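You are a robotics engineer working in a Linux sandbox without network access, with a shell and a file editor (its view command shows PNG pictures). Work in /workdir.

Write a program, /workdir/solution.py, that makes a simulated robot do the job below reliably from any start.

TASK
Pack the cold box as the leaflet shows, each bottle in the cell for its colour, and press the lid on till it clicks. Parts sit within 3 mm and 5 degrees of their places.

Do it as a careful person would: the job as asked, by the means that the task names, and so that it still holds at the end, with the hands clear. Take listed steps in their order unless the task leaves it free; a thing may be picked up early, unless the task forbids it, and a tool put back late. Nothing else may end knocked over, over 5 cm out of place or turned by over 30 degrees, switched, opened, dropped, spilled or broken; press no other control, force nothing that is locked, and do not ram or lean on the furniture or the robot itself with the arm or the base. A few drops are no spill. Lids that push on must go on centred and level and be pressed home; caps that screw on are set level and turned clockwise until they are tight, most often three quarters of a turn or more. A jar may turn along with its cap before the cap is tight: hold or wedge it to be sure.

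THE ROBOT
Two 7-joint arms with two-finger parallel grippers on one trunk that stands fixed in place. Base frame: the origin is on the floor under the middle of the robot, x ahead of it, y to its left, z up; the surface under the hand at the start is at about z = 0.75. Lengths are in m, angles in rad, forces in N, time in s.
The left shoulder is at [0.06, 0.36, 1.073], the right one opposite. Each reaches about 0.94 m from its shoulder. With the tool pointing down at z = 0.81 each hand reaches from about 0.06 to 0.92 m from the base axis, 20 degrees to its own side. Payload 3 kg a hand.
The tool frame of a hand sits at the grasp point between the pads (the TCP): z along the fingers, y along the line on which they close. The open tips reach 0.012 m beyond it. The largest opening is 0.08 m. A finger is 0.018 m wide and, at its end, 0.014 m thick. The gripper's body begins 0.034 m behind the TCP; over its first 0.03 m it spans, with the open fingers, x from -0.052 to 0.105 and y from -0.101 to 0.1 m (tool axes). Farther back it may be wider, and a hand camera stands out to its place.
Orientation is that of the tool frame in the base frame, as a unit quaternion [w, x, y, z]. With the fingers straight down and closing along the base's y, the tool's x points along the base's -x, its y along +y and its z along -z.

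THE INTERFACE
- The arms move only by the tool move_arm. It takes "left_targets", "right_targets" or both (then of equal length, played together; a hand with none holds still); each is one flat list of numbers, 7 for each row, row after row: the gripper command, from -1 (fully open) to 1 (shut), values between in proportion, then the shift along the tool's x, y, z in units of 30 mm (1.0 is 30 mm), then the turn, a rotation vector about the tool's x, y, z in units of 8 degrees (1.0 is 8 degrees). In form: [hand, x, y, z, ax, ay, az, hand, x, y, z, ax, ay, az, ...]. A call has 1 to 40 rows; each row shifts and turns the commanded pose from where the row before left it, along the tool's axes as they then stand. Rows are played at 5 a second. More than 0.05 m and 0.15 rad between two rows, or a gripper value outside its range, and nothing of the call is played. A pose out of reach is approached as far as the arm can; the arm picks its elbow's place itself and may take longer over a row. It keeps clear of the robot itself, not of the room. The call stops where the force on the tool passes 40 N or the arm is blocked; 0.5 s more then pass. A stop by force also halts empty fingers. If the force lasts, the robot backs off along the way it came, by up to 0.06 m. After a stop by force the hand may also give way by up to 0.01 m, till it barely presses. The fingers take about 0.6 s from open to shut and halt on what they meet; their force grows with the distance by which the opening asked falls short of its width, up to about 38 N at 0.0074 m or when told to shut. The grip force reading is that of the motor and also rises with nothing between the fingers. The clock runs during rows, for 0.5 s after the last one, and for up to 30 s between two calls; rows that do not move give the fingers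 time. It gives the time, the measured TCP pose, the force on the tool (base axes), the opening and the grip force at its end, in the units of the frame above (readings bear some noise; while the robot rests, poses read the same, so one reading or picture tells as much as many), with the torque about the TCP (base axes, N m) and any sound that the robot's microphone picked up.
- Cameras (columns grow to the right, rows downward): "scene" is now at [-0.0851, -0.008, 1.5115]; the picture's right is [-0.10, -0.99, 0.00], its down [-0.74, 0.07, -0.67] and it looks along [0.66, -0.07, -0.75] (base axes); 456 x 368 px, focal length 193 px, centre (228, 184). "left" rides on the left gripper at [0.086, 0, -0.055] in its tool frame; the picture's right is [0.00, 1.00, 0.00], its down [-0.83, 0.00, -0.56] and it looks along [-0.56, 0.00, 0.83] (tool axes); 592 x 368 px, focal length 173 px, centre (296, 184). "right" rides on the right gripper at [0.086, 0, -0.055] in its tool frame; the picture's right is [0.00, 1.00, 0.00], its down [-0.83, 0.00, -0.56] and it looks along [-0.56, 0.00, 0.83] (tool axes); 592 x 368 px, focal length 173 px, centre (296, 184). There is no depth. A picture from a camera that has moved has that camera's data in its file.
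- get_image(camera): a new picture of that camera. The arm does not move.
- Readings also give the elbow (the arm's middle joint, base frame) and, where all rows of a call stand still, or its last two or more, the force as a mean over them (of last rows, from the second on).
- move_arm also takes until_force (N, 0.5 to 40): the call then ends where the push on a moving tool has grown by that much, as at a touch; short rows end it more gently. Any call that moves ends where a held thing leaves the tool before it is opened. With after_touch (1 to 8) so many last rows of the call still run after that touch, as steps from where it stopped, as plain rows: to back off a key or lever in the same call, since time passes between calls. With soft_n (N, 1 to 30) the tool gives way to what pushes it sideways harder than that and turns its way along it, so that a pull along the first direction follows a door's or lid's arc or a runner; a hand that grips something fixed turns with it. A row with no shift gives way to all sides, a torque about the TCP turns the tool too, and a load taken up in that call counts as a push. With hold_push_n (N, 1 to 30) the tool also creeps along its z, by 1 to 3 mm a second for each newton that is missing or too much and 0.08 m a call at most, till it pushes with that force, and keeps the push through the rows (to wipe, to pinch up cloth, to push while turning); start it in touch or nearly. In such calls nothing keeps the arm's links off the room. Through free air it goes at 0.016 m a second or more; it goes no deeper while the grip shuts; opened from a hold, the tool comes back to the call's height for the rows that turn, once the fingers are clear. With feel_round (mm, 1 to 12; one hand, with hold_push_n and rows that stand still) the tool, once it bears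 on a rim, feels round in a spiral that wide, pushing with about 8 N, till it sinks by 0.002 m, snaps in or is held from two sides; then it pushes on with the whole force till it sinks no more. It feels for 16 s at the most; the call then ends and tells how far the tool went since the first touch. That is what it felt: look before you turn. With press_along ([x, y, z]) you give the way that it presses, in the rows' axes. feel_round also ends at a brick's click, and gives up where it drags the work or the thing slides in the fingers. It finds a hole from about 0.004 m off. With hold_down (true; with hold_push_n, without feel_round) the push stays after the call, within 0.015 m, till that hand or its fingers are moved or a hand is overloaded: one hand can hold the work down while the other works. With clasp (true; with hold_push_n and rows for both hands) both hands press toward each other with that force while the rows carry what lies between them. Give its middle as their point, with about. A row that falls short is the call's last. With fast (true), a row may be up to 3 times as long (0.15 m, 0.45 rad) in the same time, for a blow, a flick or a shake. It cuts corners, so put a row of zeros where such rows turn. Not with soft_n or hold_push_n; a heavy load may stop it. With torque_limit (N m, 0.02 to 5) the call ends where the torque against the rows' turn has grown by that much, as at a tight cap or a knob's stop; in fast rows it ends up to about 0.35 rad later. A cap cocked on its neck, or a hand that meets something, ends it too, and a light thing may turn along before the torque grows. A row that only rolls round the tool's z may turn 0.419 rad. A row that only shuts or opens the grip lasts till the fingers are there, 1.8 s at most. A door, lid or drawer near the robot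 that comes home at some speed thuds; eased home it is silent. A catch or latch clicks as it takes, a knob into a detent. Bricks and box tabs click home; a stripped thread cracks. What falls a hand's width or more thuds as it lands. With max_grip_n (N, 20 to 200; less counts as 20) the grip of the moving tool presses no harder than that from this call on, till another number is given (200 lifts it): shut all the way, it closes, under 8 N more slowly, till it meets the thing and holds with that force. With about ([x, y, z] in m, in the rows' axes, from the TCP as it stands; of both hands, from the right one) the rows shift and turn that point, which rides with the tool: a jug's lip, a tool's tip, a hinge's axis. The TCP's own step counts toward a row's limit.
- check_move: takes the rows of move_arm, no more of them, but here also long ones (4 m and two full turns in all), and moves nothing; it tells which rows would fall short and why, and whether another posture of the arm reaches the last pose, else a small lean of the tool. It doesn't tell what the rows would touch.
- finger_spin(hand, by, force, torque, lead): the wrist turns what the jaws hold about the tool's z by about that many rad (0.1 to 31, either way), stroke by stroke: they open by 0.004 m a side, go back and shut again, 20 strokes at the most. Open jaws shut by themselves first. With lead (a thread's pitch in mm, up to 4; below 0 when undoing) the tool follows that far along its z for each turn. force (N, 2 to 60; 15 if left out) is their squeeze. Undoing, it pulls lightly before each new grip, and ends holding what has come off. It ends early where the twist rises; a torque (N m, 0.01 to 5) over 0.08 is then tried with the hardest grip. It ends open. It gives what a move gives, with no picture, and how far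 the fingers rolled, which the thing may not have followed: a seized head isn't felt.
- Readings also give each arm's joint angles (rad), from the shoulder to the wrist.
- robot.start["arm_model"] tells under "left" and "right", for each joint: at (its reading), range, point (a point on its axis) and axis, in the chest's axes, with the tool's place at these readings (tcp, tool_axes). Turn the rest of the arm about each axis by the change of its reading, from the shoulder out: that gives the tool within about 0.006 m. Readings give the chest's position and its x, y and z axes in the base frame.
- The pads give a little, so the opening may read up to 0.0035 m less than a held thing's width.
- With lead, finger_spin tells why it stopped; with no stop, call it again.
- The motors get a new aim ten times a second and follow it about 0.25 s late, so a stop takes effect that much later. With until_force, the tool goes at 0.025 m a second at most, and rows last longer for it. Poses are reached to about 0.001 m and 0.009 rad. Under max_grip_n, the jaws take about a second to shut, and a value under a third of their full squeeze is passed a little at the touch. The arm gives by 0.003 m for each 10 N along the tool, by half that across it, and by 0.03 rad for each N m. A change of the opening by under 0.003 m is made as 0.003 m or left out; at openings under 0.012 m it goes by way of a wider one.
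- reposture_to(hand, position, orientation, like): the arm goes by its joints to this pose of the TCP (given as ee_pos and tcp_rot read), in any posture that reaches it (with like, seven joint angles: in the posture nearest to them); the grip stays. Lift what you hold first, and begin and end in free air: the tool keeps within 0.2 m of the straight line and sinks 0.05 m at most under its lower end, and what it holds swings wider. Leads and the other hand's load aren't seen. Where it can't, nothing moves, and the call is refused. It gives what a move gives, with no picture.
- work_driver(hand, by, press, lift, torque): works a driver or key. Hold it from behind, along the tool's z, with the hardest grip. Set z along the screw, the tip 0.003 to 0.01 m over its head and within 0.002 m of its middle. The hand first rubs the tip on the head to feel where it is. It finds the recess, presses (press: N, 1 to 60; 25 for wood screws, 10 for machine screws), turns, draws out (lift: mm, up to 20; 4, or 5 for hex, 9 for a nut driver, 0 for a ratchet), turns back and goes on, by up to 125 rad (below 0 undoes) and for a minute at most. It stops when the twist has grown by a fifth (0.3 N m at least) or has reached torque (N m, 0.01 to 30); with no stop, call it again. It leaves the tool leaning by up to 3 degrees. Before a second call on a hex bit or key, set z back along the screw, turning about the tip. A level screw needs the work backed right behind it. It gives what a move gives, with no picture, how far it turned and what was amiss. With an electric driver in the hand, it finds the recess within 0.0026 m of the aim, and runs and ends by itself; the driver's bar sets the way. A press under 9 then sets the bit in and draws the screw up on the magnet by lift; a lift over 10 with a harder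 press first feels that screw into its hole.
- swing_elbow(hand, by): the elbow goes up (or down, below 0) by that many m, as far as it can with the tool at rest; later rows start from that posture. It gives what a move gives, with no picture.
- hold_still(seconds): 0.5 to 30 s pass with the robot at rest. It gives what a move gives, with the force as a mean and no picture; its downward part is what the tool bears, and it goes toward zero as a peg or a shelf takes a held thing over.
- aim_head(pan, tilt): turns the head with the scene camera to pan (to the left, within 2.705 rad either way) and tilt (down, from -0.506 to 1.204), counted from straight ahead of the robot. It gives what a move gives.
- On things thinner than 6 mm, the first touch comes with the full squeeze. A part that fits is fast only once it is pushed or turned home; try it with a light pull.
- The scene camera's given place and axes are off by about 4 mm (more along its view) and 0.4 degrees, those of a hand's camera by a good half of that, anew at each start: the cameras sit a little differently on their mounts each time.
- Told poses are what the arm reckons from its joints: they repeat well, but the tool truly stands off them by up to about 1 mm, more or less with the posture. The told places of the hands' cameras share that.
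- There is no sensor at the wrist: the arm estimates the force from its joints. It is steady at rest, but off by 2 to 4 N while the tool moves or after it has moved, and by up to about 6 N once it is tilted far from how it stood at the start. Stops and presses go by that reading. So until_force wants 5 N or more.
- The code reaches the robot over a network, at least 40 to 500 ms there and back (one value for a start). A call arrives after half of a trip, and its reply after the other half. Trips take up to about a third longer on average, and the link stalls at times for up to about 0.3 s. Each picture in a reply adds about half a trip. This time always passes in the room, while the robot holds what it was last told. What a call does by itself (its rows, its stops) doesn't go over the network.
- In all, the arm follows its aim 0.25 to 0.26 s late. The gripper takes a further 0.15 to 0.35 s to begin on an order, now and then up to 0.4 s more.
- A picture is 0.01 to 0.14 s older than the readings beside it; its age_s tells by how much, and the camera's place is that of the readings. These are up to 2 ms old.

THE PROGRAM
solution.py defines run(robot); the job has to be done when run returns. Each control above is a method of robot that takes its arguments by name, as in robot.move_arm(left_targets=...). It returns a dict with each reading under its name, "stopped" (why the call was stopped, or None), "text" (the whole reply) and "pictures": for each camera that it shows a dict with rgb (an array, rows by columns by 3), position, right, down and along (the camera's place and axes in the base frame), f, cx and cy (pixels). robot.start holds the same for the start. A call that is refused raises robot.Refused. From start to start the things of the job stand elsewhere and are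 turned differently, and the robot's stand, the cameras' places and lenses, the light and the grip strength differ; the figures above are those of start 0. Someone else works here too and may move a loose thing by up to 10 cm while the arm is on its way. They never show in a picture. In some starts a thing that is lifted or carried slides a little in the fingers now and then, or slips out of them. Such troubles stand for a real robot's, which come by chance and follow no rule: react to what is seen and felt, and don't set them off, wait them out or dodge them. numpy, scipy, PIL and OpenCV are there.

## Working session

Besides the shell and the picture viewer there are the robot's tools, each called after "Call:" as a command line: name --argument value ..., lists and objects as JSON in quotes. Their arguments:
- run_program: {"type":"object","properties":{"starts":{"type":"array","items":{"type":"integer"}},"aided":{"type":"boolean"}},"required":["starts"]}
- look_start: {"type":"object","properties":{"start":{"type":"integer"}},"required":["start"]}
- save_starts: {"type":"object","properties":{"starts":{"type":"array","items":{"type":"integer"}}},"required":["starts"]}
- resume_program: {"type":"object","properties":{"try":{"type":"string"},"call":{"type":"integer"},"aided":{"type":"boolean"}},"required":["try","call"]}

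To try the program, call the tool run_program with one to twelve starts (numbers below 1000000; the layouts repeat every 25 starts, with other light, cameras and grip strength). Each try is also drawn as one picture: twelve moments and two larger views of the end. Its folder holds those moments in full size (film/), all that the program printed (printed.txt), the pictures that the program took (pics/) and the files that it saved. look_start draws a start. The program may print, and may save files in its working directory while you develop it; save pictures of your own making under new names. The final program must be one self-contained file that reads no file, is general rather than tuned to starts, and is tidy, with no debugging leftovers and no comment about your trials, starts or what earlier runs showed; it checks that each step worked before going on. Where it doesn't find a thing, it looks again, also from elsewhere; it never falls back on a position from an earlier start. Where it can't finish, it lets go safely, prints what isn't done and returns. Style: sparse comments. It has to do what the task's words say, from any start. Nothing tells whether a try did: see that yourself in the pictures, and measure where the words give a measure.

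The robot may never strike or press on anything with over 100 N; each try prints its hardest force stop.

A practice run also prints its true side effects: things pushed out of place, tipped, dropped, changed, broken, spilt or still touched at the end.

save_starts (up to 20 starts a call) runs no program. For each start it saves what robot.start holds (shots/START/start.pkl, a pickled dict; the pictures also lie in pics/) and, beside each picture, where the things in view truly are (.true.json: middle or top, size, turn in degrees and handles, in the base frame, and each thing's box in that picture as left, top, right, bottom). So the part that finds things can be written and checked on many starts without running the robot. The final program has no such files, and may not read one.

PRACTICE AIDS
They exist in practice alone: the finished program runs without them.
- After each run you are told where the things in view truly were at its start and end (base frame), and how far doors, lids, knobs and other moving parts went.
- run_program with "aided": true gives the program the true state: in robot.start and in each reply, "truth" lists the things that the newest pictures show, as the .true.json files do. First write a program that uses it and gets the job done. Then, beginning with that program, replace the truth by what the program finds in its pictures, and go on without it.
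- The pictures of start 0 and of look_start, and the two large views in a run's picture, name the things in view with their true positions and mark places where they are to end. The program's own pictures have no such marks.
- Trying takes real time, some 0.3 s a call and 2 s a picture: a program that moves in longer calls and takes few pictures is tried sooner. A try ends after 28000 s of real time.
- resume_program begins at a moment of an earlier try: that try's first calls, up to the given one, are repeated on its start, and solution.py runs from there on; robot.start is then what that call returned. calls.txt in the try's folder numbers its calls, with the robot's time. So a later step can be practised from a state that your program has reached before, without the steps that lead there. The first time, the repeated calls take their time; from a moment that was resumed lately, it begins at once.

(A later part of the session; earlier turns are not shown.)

```bash
cd /workdir/dev; cat p1_geo.py p2_arm.py
```

```text
"""Packs the cold box as its leaflet shows and presses the lid on.

Every part is a small 3-D model that is fitted to the pictures. The box frame has its origin under
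the middle of the box, x toward the logger's end and y away from the parts' holders.
"""
import itertools
import re

import cv2
import numpy as np
from scipy.ndimage import gaussian_filter
from scipy.spatial.transform import Rotation

UP = np.array([0.0, 0.0, 1.0])
DOWN = np.diag([-1.0, 1.0, -1.0])


class Trouble(Exception):
    """A step didn't work."""


# ---------------------------------------------------------------- geometry

def turn(vector):
    return Rotation.from_rotvec(vector).as_matrix()


def turn_of(matrix):
    return Rotation.from_matrix(matrix).as_rotvec()


def pose(position=(0, 0, 0), axes=None):
    T = np.eye(4)
    T[:3, 3] = position
    if axes is not None:
        T[:3, :3] = axes
    return T


def flat(x, y, z=0.0, yaw=0.0):
    c, s = np.cos(yaw), np.sin(yaw)
    return np.array([[c, -s, 0, x], [s, c, 0, y], [0, 0, 1, z], [0, 0, 0, 1.0]])


def twist(six):
    return pose(six[:3], turn(six[3:]))


def untwist(T):
    return np.r_[T[:3, 3], turn_of(T[:3, :3])]


def inv(T):
    return pose(-T[:3, 3] @ T[:3, :3], T[:3, :3].T)


def carry(T, points):
    return np.asarray(points, float) @ T[:3, :3].T + T[:3, 3]


def shifted(T, by):
    return pose(T[:3, 3] + by, T[:3, :3])


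def raised(T, by):
    return shifted(T, by * UP)


def unit(v):
    return v / (np.linalg.norm(v, axis=-1, keepdims=True) + 1e-12)


def wrap(angle):
    return (angle + np.pi) % (2 * np.pi) - np.pi


def yaw_of(T):
    return np.arctan2(T[..., 1, 0], T[..., 0, 0])


def tilt_of(T):
    return np.arccos(np.clip(T[2, 2], -1, 1))


def swing_to(axis):
    """The shortest turn that takes the upward direction to this axis, as a rotation vector."""
    normal = np.cross(UP, axis)
    return unit(normal) * np.arctan2(np.linalg.norm(normal, axis=-1, keepdims=True), axis[..., 2:])


def tool_axes(heading, pitch=0.0):
    """Fingers down, the camera looking toward heading; pitch swings the fingertips that way."""
    return turn([0, 0, heading]) @ turn([0, -pitch, 0]) @ DOWN


# ---------------------------------------------------------------- shapes

SIDES = 12


def block(x0, x1, y0, y1, z0, z1):
    """A convex solid is a set of planes, (normal, -offset) in each row."""
    (x0, x1), (y0, y1) = sorted((x0, x1)), sorted((y0, y1))
    planes = [(1, 0, 0, -x1), (-1, 0, 0, x0), (0, 1, 0, -y1), (0, -1, 0, y0), (0, 0, 1, -z1), (0, 0, -1, z0)]
    return np.array(planes + planes[:1] * (SIDES - 4), float)


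def cone(r0, z0, r1, z1):
    a = np.arange(SIDES) * 2 * np.pi / SIDES
    slope = (r1 - r0) / (z1 - z0)
    side = np.c_[np.cos(a), np.sin(a), np.full(SIDES, -slope), np.full(SIDES, slope * z0 - r0)]
    return np.vstack([side / np.hypot(1, slope), [(0, 0, 1, -z1), (0, 0, -1, z0)]])


def outline(hx, hy, z):
    c = [(-hx, -hy, z), (hx, -hy, z), (hx, hy, z), (-hx, hy, z)]
    return [(c[i], c[(i + 1) % 4]) for i in range(4)]


def posts(hx, hy, z0, z1):
    return [((x, y, z0), (x, y, z1)) for x in (-hx, hx) for y in (-hy, hy)]


def ring(x, y, z, r, start=0.0, end=2 * np.pi, n=24):
    a = np.linspace(start, end, n + 1)
    p = np.c_[x + 1.004 * r * np.cos(a), y + 1.004 * r * np.sin(a), np.full(n + 1, z)]
    return list(zip(p[:-1], p[1:]))


def skin(x0, x1, y0, y1, z0, z1, step):
    """Points all over the faces of a block."""
    axes = [np.linspace(a, b, int(np.ceil(abs(b - a) / step)) + 1) for a, b in ((x0, x1), (y0, y1), (z0, z1))]
    grid = np.stack(np.meshgrid(*axes, indexing='ij'), -1)
    inner = np.zeros(grid.shape[:3], bool)
    inner[1:-1, 1:-1, 1:-1] = True
    return grid[~inner]


class Shape:
    """Edges to be found in pictures, solids that hide and obstruct, and points on the surface."""

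    greys = 1.0  # how much an edge in brightness counts beside one in colour
    fewest = 1  # the least number of points that are sought on a line
    stoutness = 0.0005  # how much stouter or slimmer than it is it may look

    def __init__(self, lines, solids, hull, shrink=0.0004):
        self.lines = np.array(lines, float).reshape(-1, 2, 3)
        self.solids = np.array(solids)
        self.hull = np.array(hull, float)
        self.shrink = shrink
        self.height = self.hull[:, 2].max()
        self.middle = (self.hull.min(0) + self.hull.max(0)) / 2
        self.radius = np.linalg.norm(self.hull - self.middle, axis=1).max()

    def edges(self, eye):
        return self.lines

    def outward(self, points):
        """The way in which each edge point moves when the thing looks stouter than it is."""
        return np.sign(points) * (0, 1, 0)


class Round(Shape):
    """A body of revolution, given as (radius, height) pairs from the foot up."""

    def __init__(self, profile, creases):
        self.sections = [(*a, *b) for a, b in zip(profile, profile[1:]) if b[1] > a[1]]
        self.creases = creases
        a = np.arange(12) * np.pi / 6
        hull = [(r * np.cos(t), r * np.sin(t), z) for r0, z0, r1, z1 in self.sections for t in a
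                for r, z in np.linspace((r0, z0), (r1, z1), int((z1 - z0) / 0.015) + 2)]
        super().__init__([], [cone(*s) for s in self.sections], hull, shrink=0.0012)

    def edges(self, eye):
        away, toward = np.hypot(*eye[:2]) + 1e-9, np.arctan2(eye[1], eye[0])
        lines = []
        for r0, z0, r1, z1 in self.sections:
            k = (r0 + (r1 - r0) * (eye[2] - z0) / (z1 - z0)) / away
            if abs(k) < 1 and z1 - z0 > 0.005:
                for a in (toward + np.arccos(k), toward - np.arccos(k)):
                    lines.append([(r * np.cos(a), r * np.sin(a), z) for r, z in ((r0, z0), (r1, z1))])
        for r, z in self.creases:
            lines += ring(0, 0, z, r, n=24 if r > 0.01 else 12)
        return np.array(lines, float)

    def outward(self, points):
        return unit(points * (1, 1, 0))


FLOOR, RIB, SHOULDER, RIM = 0.016, 0.060, 0.074, 0.084
TABLE, BOARD_THICK = 0.75, 0.009
HOLE = (0.086, -0.0268)
SLOT_X = 0.0247
CELL_X, CELL_Y = 0.051, 0.026
POCKET_X = 0.107
LID_BODY, LID_TOP = 0.050, 0.071


def box_shape():
    lines = outline(0.134, 0.0665, SHOULDER) + outline(0.126, 0.0585, RIM) + outline(0.118, 0.0505, RIM)
    lines += posts(0.134, 0.0665, 0.015, SHOULDER) + ring(*HOLE, RIB, 0.0066, n=12)
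    solids = [block(-0.134, 0.134, -0.0665, 0.0665, 0, FLOOR)]
    for s in (1, -1):
        lines.append(((s * 0.0962, -0.0505, RIB), (s * 0.0962, 0.0505, RIB)))
        for t in (0.002, -0.002):
            lines += [((s * 0.076, t, RIB), (s * 0.076, np.sign(t) * 0.0505, RIB)),
                      ((s * 0.076, t, RIB), (s * 0.0837, t, RIB)), ((s * 0.076, t, RIB), (s * 0.076, t, FLOOR))]
        solids += [block(s * 0.118, s * 0.134, -0.0665, 0.0665, 0, SHOULDER),
                   block(s * 0.118, s * 0.126, -0.0585, 0.0585, 0, RIM),
                   block(-0.134, 0.134, s * 0.0505, s * 0.0665, 0, SHOULDER),
                   block(-0.126, 0.126, s * 0.0505, s * 0.0585, 0, RIM),
                   block(s * 0.076, s * 0.0962, -0.0505, 0.0505, 0, RIB)]
    return Shape(lines, solids, skin(-0.134, 0.134, -0.0665, 0.0665, 0, RIM, 0.02))


def card_shape(half, slots):
    t, h = 0.0015, 0.056
    ends = [-half] + [x + d for x in slots for d in (-0.0048, 0.0048)] + [half]
    lines = posts(half, t, 0.003, h) + [((x, -t, z), (x, t, z)) for x in (-half, half) for z in (0, h)]
    for y in (-t, t):
        lines += [((a, y, h), (b, y, h)) for a, b in zip(ends[::2], ends[1::2])]
        lines += [((x + d, y, 0.030), (x + d, y, 0.052)) for x in slots for d in (-0.0018, 0.0018)]
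        lines += [((s * 0.006, y, 0), (s * half, y, 0)) for s in (-1, 1)]
    return Shape(lines, [block(-half, half, -t, t, 0, h)], skin(-half, half, -t, t, 0, h, 0.015), 0.0002)


class Rounded(Shape):
    """A shape with a bar on it whose edges are rounded, so that only its silhouette is sharp."""

    def __init__(self, half, foot, rounding, lines=(), solids=(), hull=()):
        x, y, z = half
        span = (-x, x, -y, y, foot, foot + 2 * z)
        super().__init__(lines, [block(*span), *solids], [*skin(*span, 0.02), *hull],
                         np.array([[0.65 * rounding]] + [[0.0004]] * len(solids)))
        self.core, self.centre, self.rounding = np.array(half) - rounding, (0, 0, foot + z), rounding

    def edges(self, eye):
        lines, eye = list(self.lines), eye - self.centre
        for along in range(3):
            i, j = (along + 1) % 3, (along + 2) % 3
            for signs in itertools.product((1, -1), repeat=2):
                corner = self.core[[i, j]] * signs
                d = eye[[i, j]] - corner
                spread = np.arccos(min(1, self.rounding / np.linalg.norm(d)))
                for a in np.arctan2(d[1], d[0]) + np.array([spread, -spread]):
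                    normal = np.array([np.cos(a), np.sin(a)])
                    if (normal * signs >= 0).all():
                        line = np.zeros((2, 3))
                        line[:, [i, j]] = corner + self.rounding * normal
                        line[:, along] = -self.core[along], self.core[along]
                        lines.append(line + self.centre)
        return np.array(lines).reshape(-1, 2, 3)


def lid_shape():
    x, y = 0.1342, 0.0666
    span = (-x, x, -y, y, 0, LID_BODY)
    lines = outline(x, y, 0) + outline(x, y, LID_BODY) + posts(x, y, 0, LID_BODY)
    return Rounded((0.045, 0.013, 0.013), LID_BODY - 0.0042, 0.003, lines, [block(*span)], skin(*span, 0.025))


SLANT = pose((0, 0, 0.138), turn([np.radians(55), 0, 0]))


def leaflet_shape():
    x, y = 0.21, 0.162
    sheet, foot = block(-x, x, -y, y, -0.02, 0) @ inv(SLANT), block(-x, x, 0.0, 0.1, 0, 0.12)
    return Shape(carry(SLANT, outline(x, y, 0)), [sheet, foot], carry(SLANT, skin(-x, x, -y, y, -0.02, 0, 0.1)))


# Holders on the packing board: the part that stands in it, and its place in the box frame.
HOLDERS = [('long divider', -0.030, -0.124, 0), ('short divider', -0.095, -0.180, 0),
           ('short divider', 0.035, -0.180, 0), ('ice pack', 0.235, -0.147, np.pi / 2),
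           ('ice pack', 0.315, -0.147, np.pi / 2), ('logger', 0.145, -0.137, 0)]
HOLDER_SIZE = {'long divider': (0.062, 0.012, 0.015), 'short divider': (0.040, 0.012, 0.015),
               'ice pack': (0.032, 0.018, 0.016), 'logger': (0.015, 0.015, 0.025)}
BOARD_SPAN = (-0.39, 0.39, -0.21, 0.086)


def board_shape():
    solids = [block(*BOARD_SPAN, -0.02, 0), block(-0.9, 0.7, -0.235, 0.6, -0.1, -BOARD_THICK),
              block(-0.145, 0.145, -0.035, 0.035, -0.01, 0.012), block(-0.05, 0.05, -0.078, 0.078, -0.01, 0.012)]
    for name, x, y, yaw in HOLDERS:
        hx, hy, h = HOLDER_SIZE[name]
        solids.append(block(-hx, hx, -hy, hy, -0.01, h) @ inv(flat(x, y, 0, yaw)))
    return Shape([], solids, skin(-0.9, 0.7, -0.25, 0.6, -0.1, 0.025, 1.0))


def zone(*span):
    """A space to keep out of: that of the goods behind the board, or of a parked arm about its shoulder."""
    return Shape([], [block(*span)], skin(*span, 1.0))


SHAPES = {
    'box': box_shape(), 'board': board_shape(), 'leaflet': leaflet_shape(),
    'backdrop': zone(-0.45, 0.13, 0.147, 0.5, -0.01, 0.75), 'arm': zone(-0.2, 0.5, -0.15, 0.15, -0.4, 0.5),
    'lid': lid_shape(), 'long divider': card_shape(0.0827, (-SLOT_X, SLOT_X)),
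    'short divider': card_shape(0.0493, ()), 'ice pack': Rounded((0.049, 0.010, 0.043), 0, 0.005),
    'logger': Round([(0.0056, 0), (0.0056, 0.061), (0.0073, 0.064), (0.0073, 0.088)], [(0.0073, 0.0876)]),
    'bottle': Round([(0.0185, 0), (0.0212, 0.003), (0.0212, 0.060), (0.0147, 0.073), (0.0147, 0.092)],
                    [(0.0185, 0), (0.0213, 0.060), (0.0147, 0.0733), (0.0147, 0.092)]),
}
SHAPES['ice pack'].greys, SHAPES['ice pack'].fewest = 0.1, 12
SHAPES['bottle'].greys = SHAPES['logger'].greys = 0.3
SHAPES['box'].stoutness = SHAPES['long divider'].stoutness = SHAPES['short divider'].stoutness = 0
TINTS = {'ice pack': 'blue', 'logger': 'orange'}


class Thing:
    def __init__(self, kind, at, colour=None):
        self.kind, self.at, self.colour = kind, at, TINTS.get(kind, colour)
        self.shape = SHAPES[kind]
        self.name = f'{colour} {kind}' if kind == 'bottle' else kind
        self.packed = self.restood = False

    def solids(self):
        return self.shape.solids @ inv(self.at)

    def middle(self):
        return carry(self.at, self.shape.middle)


def solid(things):
    return [t for t in things if t.kind != 'backdrop']


def gaps(points, things, radii=0.0):
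    """How far each point stays from the things, up to 0.05; below zero where it enters them."""
    least = np.full(len(points), 0.05) + radii
    for thing in things:
        near = np.linalg.norm(points - thing.middle(), axis=1) < thing.shape.radius + least
        if near.any():
            planes = thing.solids()
            least[near] = np.minimum(least[near], (planes[..., :3] @ points[near].T + planes[..., 3:]).max(1).min(0))
    return least - radii


def gap(points, things, radii=0.0):
    return gaps(points, things, radii).min()


def hidden(eye, points, solids, grown):
    """Which points a solid, grown by so much, hides from the eye."""
    start = solids[..., :3] @ eye + solids[..., 3] - grown
    rate = solids[..., :3] @ (points - eye).T
    rate[np.abs(rate) < 1e-12] = 1e-12
    t = -start[..., None] / rate
    enter, leave = np.where(rate < 0, t, 0).max(1), np.where(rate > 0, t, 1).min(1)
    return (np.maximum(enter, 0) < np.minimum(leave, 1)).any(0)


# ---------------------------------------------------------------- arms

EYE = pose((0.086, 0, -0.055), np.array([[0, 1, 0], [-0.8268, 0, -0.5624], [-0.5624, 0, 0.8268]]).T)
WIDE = 0.08
PARKED = 0.6
OUT_OF_REACH = 'out of reach'
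ROW_UNITS = np.repeat([0.03, np.radians(8)], 3)
SCATTER = np.diag(np.repeat([0.001, 0.005], 3) ** 2)
PALM = np.vstack([skin(-0.021, 0.021, -0.101, 0.101, -0.050, -0.0345, 0.011),
                  skin(-0.032, 0.032, -0.104, 0.104, -0.125, -0.058, 0.023),
                  skin(-0.052, -0.03, -0.017, 0.017, -0.085, -0.041, 0.012),
                  skin(0.068, 0.105, -0.018, 0.018, -0.075, -0.036, 0.013),
                  skin(0.03, 0.07, -0.008, 0.008, -0.095, -0.062, 0.02)])
FINGER = np.array([(x, y, z) for z, w, y0, y1 in ((0.012, 0.009, 0.002, 0.014), (0.003, 0.009, 0, 0.015),
                                                  (-0.007, 0.0095, 0.002, 0.016), (-0.017, 0.0105, 0.008, 0.022),
                                                  (-0.027, 0.0105, 0.012, 0.027))
                   for x in (-w, 0, w) for y in (y0, (y0 + y1) / 2, y1)])


def hand_points(opening):
    finger = FINGER + (0, opening / 2, 0)
    return np.vstack([PALM, finger, finger * (1, -1, 1)])


class Arm:
    def __init__(self, robot, side):
        self.robot, self.side = robot, side
        self.sign = 1 if side == 'left' else -1
        start = robot.start
        model = start['arm_model'][side]
        chest = pose(start['chest position'], np.array(start['chest axes'], float).T)
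        self.zero, self.range = np.array(model['at']), np.array(model['range'])
        self.points = carry(chest, model['point'])
        self.axes = unit(np.array(model['axis']) @ chest[:3, :3].T)
        self.tool = chest @ pose(model['tcp'], np.array(model['tool_axes']).T)
        self.shoulder = self.points[0]
        self.keep_out = Thing('arm', flat(*self.shoulder * (1, -1, 1), -PARKED * self.sign))
        self.shunned = []
        self.camera = Camera(side)
        self.heard = ''
        self.read(start)
        self.aim, self.doubt = self.at, SCATTER
        self.width = WIDE
        self.load = self.grips = self.hold = self.origin = None
        self.parked = False

    def read(self, reply):
        w, x, y, z = reply[self.side + '_tcp_rot']
        self.at = pose(reply[self.side + '_ee_pos'], Rotation.from_quat([x, y, z, w]).as_matrix())
        self.joints = np.array(reply[self.side + '_joint angles'])
        self.force = np.array(reply[self.side + '_ft_force'])  #DEV
        self.opening = reply[self.side + '_opening']
        self.reply = reply
        self.heard += str(reply.get('heard', ''))

    def chain(self, q):
        """Tool axes and place, joint points and joint axes for rows of joint angles."""
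        R, p = np.tile(np.eye(3), (len(q), 1, 1)), np.zeros((len(q), 3))
        points, axes = [], []
        for i in range(7):
            points.append(R @ self.points[i] + p)
            axes.append(R @ self.axes[i])
            R = R @ turn((q[:, i:i + 1] - self.zero[i]) * self.axes[i])
            p = points[-1] - R @ self.points[i]
        return R @ self.tool[:3, :3], R @ self.tool[:3, 3] + p, np.stack(points, 1), np.stack(axes, 1)

    def bearing(self, position):
        d = np.asarray(position) - self.shoulder
        return np.arctan2(d[..., 1], d[..., 0])

    def split(self, T):
        """The lean of tool poses, and their heading as the wrist gets there."""
        lean = swing_to(-T[..., :3, 2])
        centre = self.bearing(T[..., :3, 3]) + self.sign * self.range[6].mean()
        return lean, centre + wrap(yaw_of(turn(-lean) @ T[..., :3, :3] @ DOWN) - centre)

    def solve(self, poses):
        """Joint angles for tool poses with the elbow up, and how awkward each is (inf: out of reach)."""
        poses = np.array(poses)
        bearing = self.bearing(poses[:, :3, 3])
        q = np.tile([0, 0.5, 0, 1.7, 0, 0.95, 0.0], (len(poses), 1))
        q[:, 0] = -self.sign * bearing
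        q[:, 6] = self.sign * (self.split(poses)[1] - bearing)
        free = [0, 1, 3, 4, 5, 6]
        for _ in range(16):
            R, p, points, axes = self.chain(q)
            miss = np.c_[poses[:, :3, 3] - p, 0.3 * turn_of(poses[:, :3, :3] @ R.transpose(0, 2, 1))]
            J = np.concatenate([np.cross(axes, p[:, None] - points), 0.3 * axes], 2)[:, free]
            step = np.linalg.solve(J @ J.transpose(0, 2, 1) + 1e-4 * np.eye(6), J @ miss[..., None])[..., 0]
            q[:, free] += step / np.maximum(1, np.abs(step).max(1, keepdims=True) / 0.4)
            q[:, 3] = np.maximum(q[:, 3], 0.6)
        room = np.minimum(q - self.range[:, 0], self.range[:, 1] - q).min(1)
        cost = (4 * np.maximum(0, 1.1 - q[:, 3]) ** 2 + 6 * np.maximum(0, 0.5 - q[:, 5]) ** 2
                + 3 * np.maximum(0, 0.5 - room) ** 2 + 0.15 * q[:, 4] ** 2 + 0.03 * q[:, 6] ** 2
                + 4 * np.maximum(0, q[:, 3] - 2.4) * np.abs(q[:, 4]))
        for T in self.shunned:
            cost += 3 * (np.abs(poses - T)[:, :3] * (1, 1, 1, 5) < 0.35).all((1, 2))
        cost[(np.linalg.norm(miss, axis=1) > 0.0005) | (room < 0.04) | (q[:, 5] < 0.15)] = np.inf
        return q, cost

    def effort(self, poses):
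        """How awkward each pose of an array is; fingers that point upward are ruled out."""
        costs = np.full(poses.shape[:-2], np.inf)
        downward = poses[..., 2, 2] < 0.05
        if downward.any():
            costs[downward] = self.solve(poses[downward])[1]
        return costs

    def links(self, q):
        """Balls that cover the forearm and the wrist, for rows of joint angles: middles and radii."""
        _, tip, points, axes = self.chain(q)
        elbow, wrist, flange = points[:, 3], points[:, 5], points[:, 6]
        balls = [(elbow + t * (wrist - elbow), 0.065) for t in (0, 0.25, 0.5, 0.75)]
        balls += [(wrist + t * axes[:, 5], 0.055) for t in (-0.06, 0, 0.06)]
        balls += [(flange + t * unit(flange - tip), 0.05) for t in (0.035, 0.08, 0.13)]
        return np.vstack([b[0] for b in balls]), np.repeat([b[1] for b in balls], len(q))

    def is_contorted(self):
        """Whether the joints have strayed far from the posture that solve() reckons with."""
        q = self.solve([self.at])[0][0]
        planned, real = self.chain(np.array([q, self.joints]))[2][:, 3]
        twisted = np.abs(q - self.joints)[[2, 4]].max() > 1.3
        return np.linalg.norm(planned - real) > 0.15 or twisted or self.is_flipped()

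    def is_flipped(self):
        """Whether the wrist is bent backward, where it soon comes to its end."""
        return self.joints[5] < 0.05

    def home(self, way=PARKED, out=0.38):
        way *= self.sign
        return pose(self.shoulder + (out * np.cos(way), out * np.sin(way), 0), tool_axes(way))

    def straighten(self):
        """Brings strayed joints back to the usual posture, in hops up and home. Tells whether it got there."""
        home = self.home()
        if self.at[2, 3] < home[2, 3] - 0.1:
            self.move(raised(self.aim, 0.04), until_force=12)
        first, usual, start = self.joints, self.solve([home])[0][0], self.at[:3, 3]
        for share in np.linspace(0, 1, int(np.abs(usual - first).max() / 0.4) + 3)[1:]:
            q = first + share * (usual - first)
            arch = 0.08 * np.sin(np.pi * share) * UP
            place = start + (home[:3, 3] - start) * (share, share, min(1, 4 * share)) + arch
            for _ in range(20):
                q = np.clip(q, *(self.range + (0.08, -0.08)).T)
                (R,), (p,), (points,), (axes,) = self.chain(q[None])
                J = np.cross(axes, p - points)
                q = q + J @ np.linalg.solve(J.T @ J + 0.01 * np.eye(3), place - p)
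            x, y, z, w = Rotation.from_matrix(R).as_quat().tolist()
            try:
                self.read(self.robot.reposture_to(hand=self.side, position=p.tolist(), orientation=[w, x, y, z],
                                                  like=q.tolist()))
                dev('hop', q * 10, self.joints * 10, self.at[:3, 3] * 1e3, np.degrees(np.arccos(np.clip(-R[2, 2], -1, 1))), self.reply['stopped'])  #DEV
            except self.robot.Refused:
                continue
            if self.reply['stopped']:
                break
        self.aim, self.doubt = self.at, SCATTER
        dev('STRAIGHTENED', self.side, self.joints * 10)  #DEV
        return not self.short_of(home, 0.03)

    def between(self, A, B, step=0.04, angle=0.13):
        """Poses from A (left out) to B, turning the way round that the wrist allows."""
        (lean0, heading0), (lean1, heading1) = self.split(A), self.split(B)
        swept = np.linalg.norm(lean1 - lean0) + abs(heading1 - heading0)
        n = int(max(1, np.ceil(np.linalg.norm(B[:3, 3] - A[:3, 3]) / step), np.ceil(swept / angle)))
        return [pose(A[:3, 3] + t * (B[:3, 3] - A[:3, 3]),
                     turn(lean0 + t * (lean1 - lean0)) @ tool_axes(heading0 + t * (heading1 - heading0)))
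                for t in np.arange(1, n + 1) / n]

    def play(self, poses, **options):
        """Leads the tool through the poses. Returns why it was stopped, or None."""
        grip = float(np.clip(1 - 2 * self.width / WIDE, -1, 1))
        for first in range(0, len(poses), 40):
            way = [self.aim, *poses[first:first + 40]]
            steps = [untwist(inv(A) @ B) / ROW_UNITS for A, B in zip(way, way[1:])]
            rows = [float(v) for step in steps for v in (grip, *step)]
            self.read(self.robot.move_arm(**{self.side + '_targets': rows}, **options))
            stopped = self.reply['stopped'] or (OUT_OF_REACH if 'out of reach' in self.reply['text'] else None)
            self.track(way, stopped or '', free=not options)
            if stopped or self.short_of(way[-1], 0.02):
                return stopped or OUT_OF_REACH
        return None

    def track(self, way, stopped, free):
        """Keeps account of the commanded pose, about which the measured one scatters.

        An error in its axes shows as a drift over a long way, so a Kalman filter follows both.
        """
        row = re.search(r"row (\d+).*on the row's line", stopped)
        drift = np.eye(6)
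        drift[:3, 3:] = np.cross(way[-1][:3, 3] - way[0][:3, 3], np.eye(3))
        self.doubt = drift @ self.doubt @ drift.T + 0.01 * SCATTER
        if row:
            A, B = way[int(row[1]) - 1:][:2]
            line = B[:3, 3] - A[:3, 3]
            share = np.clip(line @ (self.at[:3, 3] - A[:3, 3]) / (line @ line + 1e-12), 0, 1)
            self.aim = A @ twist(share * untwist(inv(A) @ B))
            self.doubt[:3, :3] += SCATTER[:3, :3]
        elif stopped or self.short_of(way[-1], 0.015):
            self.aim, self.doubt = self.at, SCATTER
        elif not free or np.allclose(way[0], way[-1]):
            self.aim = way[-1]
        else:
            dev_off(self, way[-1], untwist(inv(way[-1]) @ self.at), way[0])  #DEV
            miss = np.r_[self.at[:3, 3] - way[-1][:3, 3], turn_of(self.at[:3, :3] @ way[-1][:3, :3].T)]
            gain = self.doubt @ np.linalg.inv(self.doubt + SCATTER)
            error, self.doubt = gain @ miss, self.doubt - gain @ self.doubt
            self.aim = pose(way[-1][:3, 3] + error[:3], turn(error[3:]) @ way[-1][:3, :3])

    def move(self, *goals, step=0.04, **options):
        poses = [self.aim]
        for goal in goals:
            poses += poses[1:][-1:] + self.between(poses[-1], goal, step)
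        return self.play(poses[1:], **options)

    def feel(self, poses, firmer=0):
        """Plays the poses till the tool touches something. The force reads less surely when the tool is tilted."""
        return self.play(poses, until_force=float(11 - 5 * self.aim[2, 2] ** 2 + firmer))

    def press(self, way, force, shifts):
        """Keeps up a push in one direction while the tool goes through the shifts."""
        self.play([self.aim] * 4 + [shifted(self.aim, shift) for shift in shifts], hold_push_n=force,
                  press_along=(way @ self.aim[:3, :3]).tolist())
        self.aim = self.at

    def short_of(self, T, slack=0.006):
        off = untwist(inv(T) @ self.at)
        return np.linalg.norm(off[:3]) > slack or np.linalg.norm(off[3:]) > 6 * slack

    def jaws(self, width):
        self.width = width
        self.play([self.aim] * 3)

    def rest(self):
        self.read(self.robot.hold_still(seconds=0.5))
```

```bash
cd /workdir/dev; cat p3_see.py
```

```text
# ---------------------------------------------------------------- pictures

class Camera:
    """What has been learnt of a camera: how it sits on its mount, and its colour cast."""

    def __init__(self, name):
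        self.name = name
        self.mount = np.eye(4)
        self.gains = np.ones(3, np.float32)
        self.known = False


MOUNT_SPREAD = [0.002, 0.002, 0.0045, 0.004, 0.004, 0.004]


def ramp(value, low, high):
    return np.clip((value - low) / (high - low), 0, 1)


# Middle and half-width of the hue, and the least saturation.
HUES = {'pink': (338, 17, 0.36), 'green': (122, 26, 0.36), 'yellow': (46, 11, 0.66), 'blue': (208, 16, 0.50),
        'orange': (17, 10, 0.68), 'wood': (35, 13, 0.28)}
FLAVOURS = ('pink', 'green', 'yellow')
GLARE = 40  # how much brighter than it reads an overexposed colour channel is taken to be


class View:
    def __init__(self, picture, camera, opening=None):
        axes = np.array([picture['right'], picture['down'], picture['along']], float).T
        self.told = pose(picture['position'], Rotation.from_matrix(axes).as_matrix())
        self.camera, self.opening = camera, opening
        self.f, self.centre = picture['f'], np.array([picture['cx'], picture['cy']])
        self.rgb = cv2.GaussianBlur(np.asarray(picture['rgb'])[..., :3].astype(np.float32), (0, 0), 0.5)
        self.size = np.array(self.rgb.shape[1::-1])
        self.tool = None if opening is None else self.told @ inv(EYE)
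        self.usable = np.ones(self.rgb.shape[:2], np.float32)
        if opening is not None:
            self.usable[int(self.centre[1] + 0.76 * self.f):] = 0
            for side in (1, -1):
                for part in (FINGER[:, 2] > -0.01, FINGER[:, 2] < 0):
                    points = np.vstack([FINGER[part], FINGER[part] - (0, 0, 0.008)]) + (0, opening / 2, 0)
                    pixels = self.pixels(carry(inv(EYE), points * (1, side, 1)))
                    cv2.fillConvexPoly(self.usable, cv2.convexHull(pixels.round().astype(np.int32)), 0)
            self.usable = cv2.erode(self.usable, np.ones((13, 13)))
        self.usable[:3] = self.usable[-3:] = self.usable[:, :3] = self.usable[:, -3:] = 0

    @property
    def eye(self):
        return self.told @ self.camera.mount

    def pixels(self, local):
        ahead = local[..., 2:] > 0.02
        return np.where(ahead, self.centre + self.f * local[..., :2] / np.maximum(local[..., 2:], 0.02), -99.0)

    def project(self, points):
        return self.pixels(carry(inv(self.eye), points))

    @staticmethod
    def sample(image, pixels, method=cv2.INTER_LINEAR):
        spots = (pixels.reshape(-1, 2) - 0.5).astype(np.float32)
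        count = len(spots)
        spots = np.vstack([spots, np.zeros((-count % 512 + 512, 2), np.float32)]).reshape(-1, 512, 2)
        values = cv2.remap(image, spots, None, method).reshape(-1, *image.shape[2:])
        return values[:count].reshape(pixels.shape[:-1] + image.shape[2:])

    def colours(self, pale=1.0):
        """For each colour a picture that runs from 0 to 1 where that colour shows."""
        clipped = ramp(self.rgb, 244, 254)
        balanced = (self.rgb + GLARE * clipped) * self.camera.gains / 255
        hue, saturation, value = cv2.split(cv2.cvtColor(balanced, cv2.COLOR_RGB2HSV))
        lit = ramp(value, 0.05, 0.12) * self.usable
        maps = {name: lit * ramp(saturation / pale, least - 0.08, least + 0.04)
                * ramp(np.abs((hue - middle + 180) % 360 - 180), width + 3, width - 3)
                for name, (middle, width, least) in HUES.items()}
        _, green, blue = cv2.split(balanced)
        glaring_yellow = lit * clipped[..., 0] * ramp(green, 0.8, 0.9) * ramp(blue / (green + 1e-6), 0.62, 0.52)
        maps['yellow'] = np.maximum(maps['yellow'], glaring_yellow)
        maps['wood'] *= 1 - maps['yellow']
        maps['white'] = self.usable * ramp(saturation, 0.3, 0.2) * ramp(value, 0.25, 0.4)
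        return maps

    def slopes(self, pixels, normals, reach, greys=1.0):
        """How fast the picture changes along each normal, in half pixels to just beyond reach; and the peaks."""
        steps = np.arange(-reach - 1.5, reach + 1.51, 0.5)
        across = pixels[:, None] + steps[:, None] * normals[:, None]
        along = normals[:, None, ::-1] * (1, -1)
        profile = sum(self.sample(self.rgb, across + k * along, cv2.INTER_CUBIC) for k in (-1.3, 0, 1.3)) / 3
        profile = (2 - greys) * (profile - (1 - greys) * profile.mean(2, keepdims=True))
        slope = np.linalg.norm(profile[:, 2:] - profile[:, :-2], axis=2)
        return slope, (slope[:, 1:-1] >= slope[:, :-2]) & (slope[:, 1:-1] > slope[:, 2:])

    def find_edges(self, pixels, normals, reach, greys=1.0):
        """The offset along each normal to the likeliest edge within reach, and that edge's strength."""
        slope, peak = self.slopes(pixels, normals, reach, greys)
        steps = np.arange(-reach - 0.5, reach + 0.51, 0.5)
        merit = peak * np.sqrt(slope[:, 1:-1]) * np.exp(-0.5 * (steps / (0.7 * reach)) ** 2)
        row, best = np.arange(len(pixels)), merit.argmax(1)
        a, b, c = slope[row, best], slope[row, best + 1], slope[row, best + 2]
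        return steps[best] + 0.25 * (a - c) / np.minimum(a - 2 * b + c, -1e-6), b * (merit.max(1) > 0)


def visible_edges(view, eye, shape, at, others):
    """Points on the shape's edges that the view shows, with their pixels and normals."""
    local = inv(eye) @ at
    seen_from = inv(local)[:3, 3]
    lines = shape.edges(seen_from)
    span = np.linalg.norm(lines[:, 1] - lines[:, 0], axis=1)
    spacing = max(0.002, 3 * np.linalg.norm(seen_from - shape.middle) / view.f)
    counts = np.maximum(np.where(span > 0.008, shape.fewest, 1), span / spacing).astype(int)
    lines = np.repeat(lines, counts, axis=0)
    share = np.concatenate([(np.arange(n) + 0.5) / n for n in counts] + [np.zeros(0)])[:, None]
    points = lines[:, 0] + share * (lines[:, 1] - lines[:, 0])
    pixels = view.pixels(carry(local, points))
    along = view.pixels(carry(local, points + 1e-4 * unit(lines[:, 1] - lines[:, 0]))) - pixels
    keep = (view.sample(view.usable, pixels) > 0.99) & (np.linalg.norm(along, axis=1) > 1e-3)
    keep[keep] = ~hidden(seen_from, points[keep], shape.solids, -shape.shrink)
    for other in others:
        if keep.any():
            grown = -0.001 if other.kind in ('board', 'leaflet') else 0.0012
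            keep[keep] = ~hidden(eye[:3, 3], carry(at, points[keep]), other.solids(), grown)
    return points[keep], pixels[keep], unit(along[keep])[:, ::-1] * (1, -1)


def worth(strength):
    return 0.6 * ramp(strength, 2.5, 7) + 0.4 * ramp(strength, 7, 25)


def best_shift(edges, effects):
    """A search over the unknowns, counted in their spreads, for the values that put most points on edges.

    Each row of edges marks the edges along one point's normal; effects tell how the unknowns move it.
    """
    random = np.random.default_rng(0)
    _, sizes, ways = np.linalg.svd(effects / np.sqrt(len(effects)), full_matrices=False)
    ways, sizes = ways[sizes > 0.15], sizes[sizes > 0.15]
    moves = (2 * ways @ effects.T).astype(np.float32)
    rows, last = np.arange(len(edges)) * edges.shape[1], edges.shape[1] - 1
    trials = random.normal(size=(3000, len(ways))) * random.uniform(0.3, 1.3, (3000, 1))
    for blur, kept in ((1.5, 40), (1.2, 24), (1.0, 12), (0.8, 6), (0.7, 3), (0.6, 1)):
        table = np.zeros_like(edges)
        for k in range(-int(5 * blur), int(5 * blur) + 1):
            np.maximum(table, np.roll(edges, k, 1) * np.exp(-0.5 * (k / 2 / blur) ** 2), out=table)
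        table[:, [0, -1]] = 0
        spots = np.clip(trials.astype(np.float32) @ moves + last / 2 + 0.5, 0, last).astype(int)
        scores = table.ravel()[rows + spots].sum(1) - 0.7 * (trials ** 2).sum(1)
        best = trials[np.argsort(-scores)[:kept]]
        steps = random.normal(size=(1200 // kept, *best.shape)) * np.minimum(0.5, 0.5 * blur / sizes)
        trials = np.vstack([best, *(best + steps)])
    return best[0] @ ways


class Fit:
    """Fits a shape's pose to the edges in some views, from a guess and its spread (in the shape's axes).

    Given the pose as each view alone shows it (apart), it also fits the mount of the views' camera.
    """

    def __init__(self, shape, guess, spread, views, others=(), jitter=0.0004, apart=None, pivot=None):
        self.shape, self.guess, self.views, self.apart = shape, guess, views, apart
        self.pivot = shape.middle if pivot is None else pivot
        self.others = solid(others)
        sigma = [*spread, *(MOUNT_SPREAD if apart else [0] * 6)]
        for view in views:
            known = view.camera.known or apart
            sigma += [jitter] * 3 + [2 * jitter] * 3 if known else MOUNT_SPREAD
        sigma = np.array(sigma + [shape.stoutness]) + 1e-7
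        self.x = np.zeros(len(sigma))
        if apart:
            self.x[12:-1] = np.ravel([untwist(inv(v.told) @ guess @ inv(T) @ v.eye) for v, T in zip(views, apart)])
        else:
            self.search(sigma)
        for reach in (2.5, 2, 1.5, 1.5):
            H, g, hits = np.diag(sigma ** -2), -self.x / sigma ** 2, dict.fromkeys(views, np.zeros((2, 0)))
            for view, pixels, normals, J in self.samples():
                offset, strength = view.find_edges(pixels, normals, reach, self.shape.greys)
                weight = ramp(strength, 2, 14) / (1 + (offset / (0.3 * reach)) ** 2) / 0.6 ** 2
                H += J.T @ (J * weight[:, None])
                g += J.T @ (weight * offset)
                hits[view] = np.array([ramp(strength, 2.5, 6), worth(strength)]) * ramp(np.abs(offset), 1.0, 0.6)
            self.x += np.linalg.solve(H, g)
        self.at, self.moved, self.mount = self.placed(), self.x[:6], twist(self.x[6:12])
        self.doubt = np.sqrt(np.diag(np.linalg.inv(H)))[:6]
        self.matches = [found.sum() / (len(found) + 5) for found, _ in hits.values()]
        hits = np.hstack([np.zeros((2, 0)), *hits.values()])
        self.count = hits.shape[1]
        self.match = hits[0].sum() / (self.count + 5)
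        self.merit = hits[1].sum() - 0.3 * self.count - 0.5 * np.sum((self.moved / sigma[:6]) ** 2)

    def placed(self):
        centre = pose(self.pivot)
        return self.guess @ centre @ twist(self.x[:6]) @ inv(centre)

    def samples(self):
        """For each view: edge pixels, their normals, and how the unknowns move them along these."""
        at = self.placed()
        for k, view in enumerate(self.views):
            own = slice(12 + 6 * k, 18 + 6 * k)
            eye = (view.told if self.apart else view.eye) @ twist(self.x[6:12] + self.x[own])
            points, pixels, normals = visible_edges(view, eye, self.shape, at, self.others)
            if len(points) > 3:
                local = inv(eye) @ at
                seen = carry(local, points)
                a = np.c_[normals, -(normals * seen[:, :2]).sum(1) / seen[:, 2]] * view.f / seen[:, 2:]
                J = np.zeros((len(points), len(self.x)))
                J[:, :3] = a @ (inv(eye) @ self.guess)[:3, :3]
                J[:, 3:6] = np.cross(points - self.pivot, a @ local[:3, :3])
                J[:, 6:12] = J[:, own] = -np.c_[a, np.cross(seen, a)]
                J[:, -1] = (a @ local[:3, :3] * self.shape.outward(points)).sum(1)
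                yield view, pixels + self.x[-1] * J[:, -1:] * normals, normals, J

    def search(self, sigma):
        samples = list(self.samples())
        if samples:
            effects = np.vstack([J for *_, J in samples]) * sigma
            reach = int(np.clip(3 * np.percentile(np.linalg.norm(effects, axis=1), 80), 4, 30))
            slopes = [view.slopes(pixels, normals, reach, self.shape.greys) for view, pixels, normals, _ in samples]
            edges = np.vstack([peak * worth(slope[:, 1:-1]) for slope, peak in slopes])
            thin = len(edges) // 300 + 1
            self.x += sigma * best_shift(edges[::thin], effects[::thin])


def best_fit(shape, guesses, spread, views, others=(), **options):
    return max((Fit(shape, guess, spread, views, others, **options) for guess in guesses), key=lambda f: f.merit)


class Plane:
    """A level grid of cells, for finding things by their look from above."""

    def __init__(self, frame, x0, x1, y0, y1, cell):
        self.frame, self.cell = frame, cell
        self.x, self.y = np.meshgrid(np.arange(x0, x1, cell), np.arange(y0, y1, cell))

    def points(self, z):
        return carry(self.frame, np.stack([self.x, self.y, np.full_like(self.x, z)], -1))

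    def match(self, layer, spots, yaw):
        """For each cell, the layer's mean over the spots when they are turned by yaw and put there."""
        cells = np.round(np.asarray(spots)[:, :2] @ turn([0, 0, yaw])[:2, :2].T / self.cell).astype(int)
        half = np.abs(cells).max(0)
        kernel = np.zeros(2 * half[::-1] + 1, np.float32)
        np.add.at(kernel, (cells[:, 1] + half[1], cells[:, 0] + half[0]), 1 / len(cells))
        return cv2.filter2D(layer.astype(np.float32), -1, kernel, borderType=cv2.BORDER_CONSTANT)

    def peaks(self, scores, yaws, z, count, apart):
        """The best poses in a stack of scores, one layer for each yaw."""
        scores, found = np.array(scores), []
        for _ in range(count):
            k, i, j = np.unravel_index(scores.argmax(), scores.shape)
            found.append((scores[k, i, j], self.frame @ flat(self.x[i, j], self.y[i, j], z, yaws[k])))
            near = np.hypot(self.x - self.x[i, j], self.y - self.y[i, j]) < apart
            for m in np.flatnonzero(np.abs(wrap(np.array(yaws) - yaws[k])) < 0.15):
                scores[m][near] = -9
        return found


def patch(x0, x1, y0, y1, step=0.01):
    return np.array(list(itertools.product(np.arange(x0, x1 + 1e-6, step), np.arange(y0, y1 + 1e-6, step))))


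def find_board(views, table):
    """Likely places of the box, from the colours of the packing board and of what stands on it."""
    plane = Plane(np.eye(4), -0.2, 1.5, -1.2, 1.4, 0.008)
    maps = [view.colours() for view in views]

    def layer(colour, z):
        pixels = [view.project(plane.points(table + BOARD_THICK + z)) for view in views]
        shows = sum(View.sample(m[colour], p) for m, p in zip(maps, pixels))
        return shows / (sum(View.sample(v.usable, p) for v, p in zip(views, pixels)) + 0.5)

    x0, x1, y0, y1 = BOARD_SPAN
    packs = [(x, y + d) for name, x, y, _ in HOLDERS if name == 'ice pack' for d in np.linspace(-0.04, 0.04, 9)]
    beyond = np.vstack([patch(x0, x1, y0 - 0.035, y0 - 0.015), patch(x1 + 0.015, x1 + 0.06, y0, y1)])
    wood, blue, white = layer('wood', 0), layer('blue', 0.075) + layer('blue', 0.045), layer('white', 0.075)
    terms = [(wood, patch(x0 + 0.1, x1 - 0.01, y0 + 0.01, -0.08), 1.0), (wood, beyond, -1.0), (blue, packs, 0.5),
             (blue, np.array(packs) + (0, 0.11), -0.25), (layer('orange', 0.075), [HOLDERS[-1][1:3]], 0.2),
             (white - layer('wood', 0.075), patch(-0.125, 0.125, -0.06, 0.06), 0.7)]
    yaws = np.radians(np.arange(-180, 1, 2.5))
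    scores = [sum(w * plane.match(image, spots, yaw) for image, spots, w in terms) for yaw in yaws]
    return plane.peaks(scores, yaws, table + BOARD_THICK, 3, 0.03)
```

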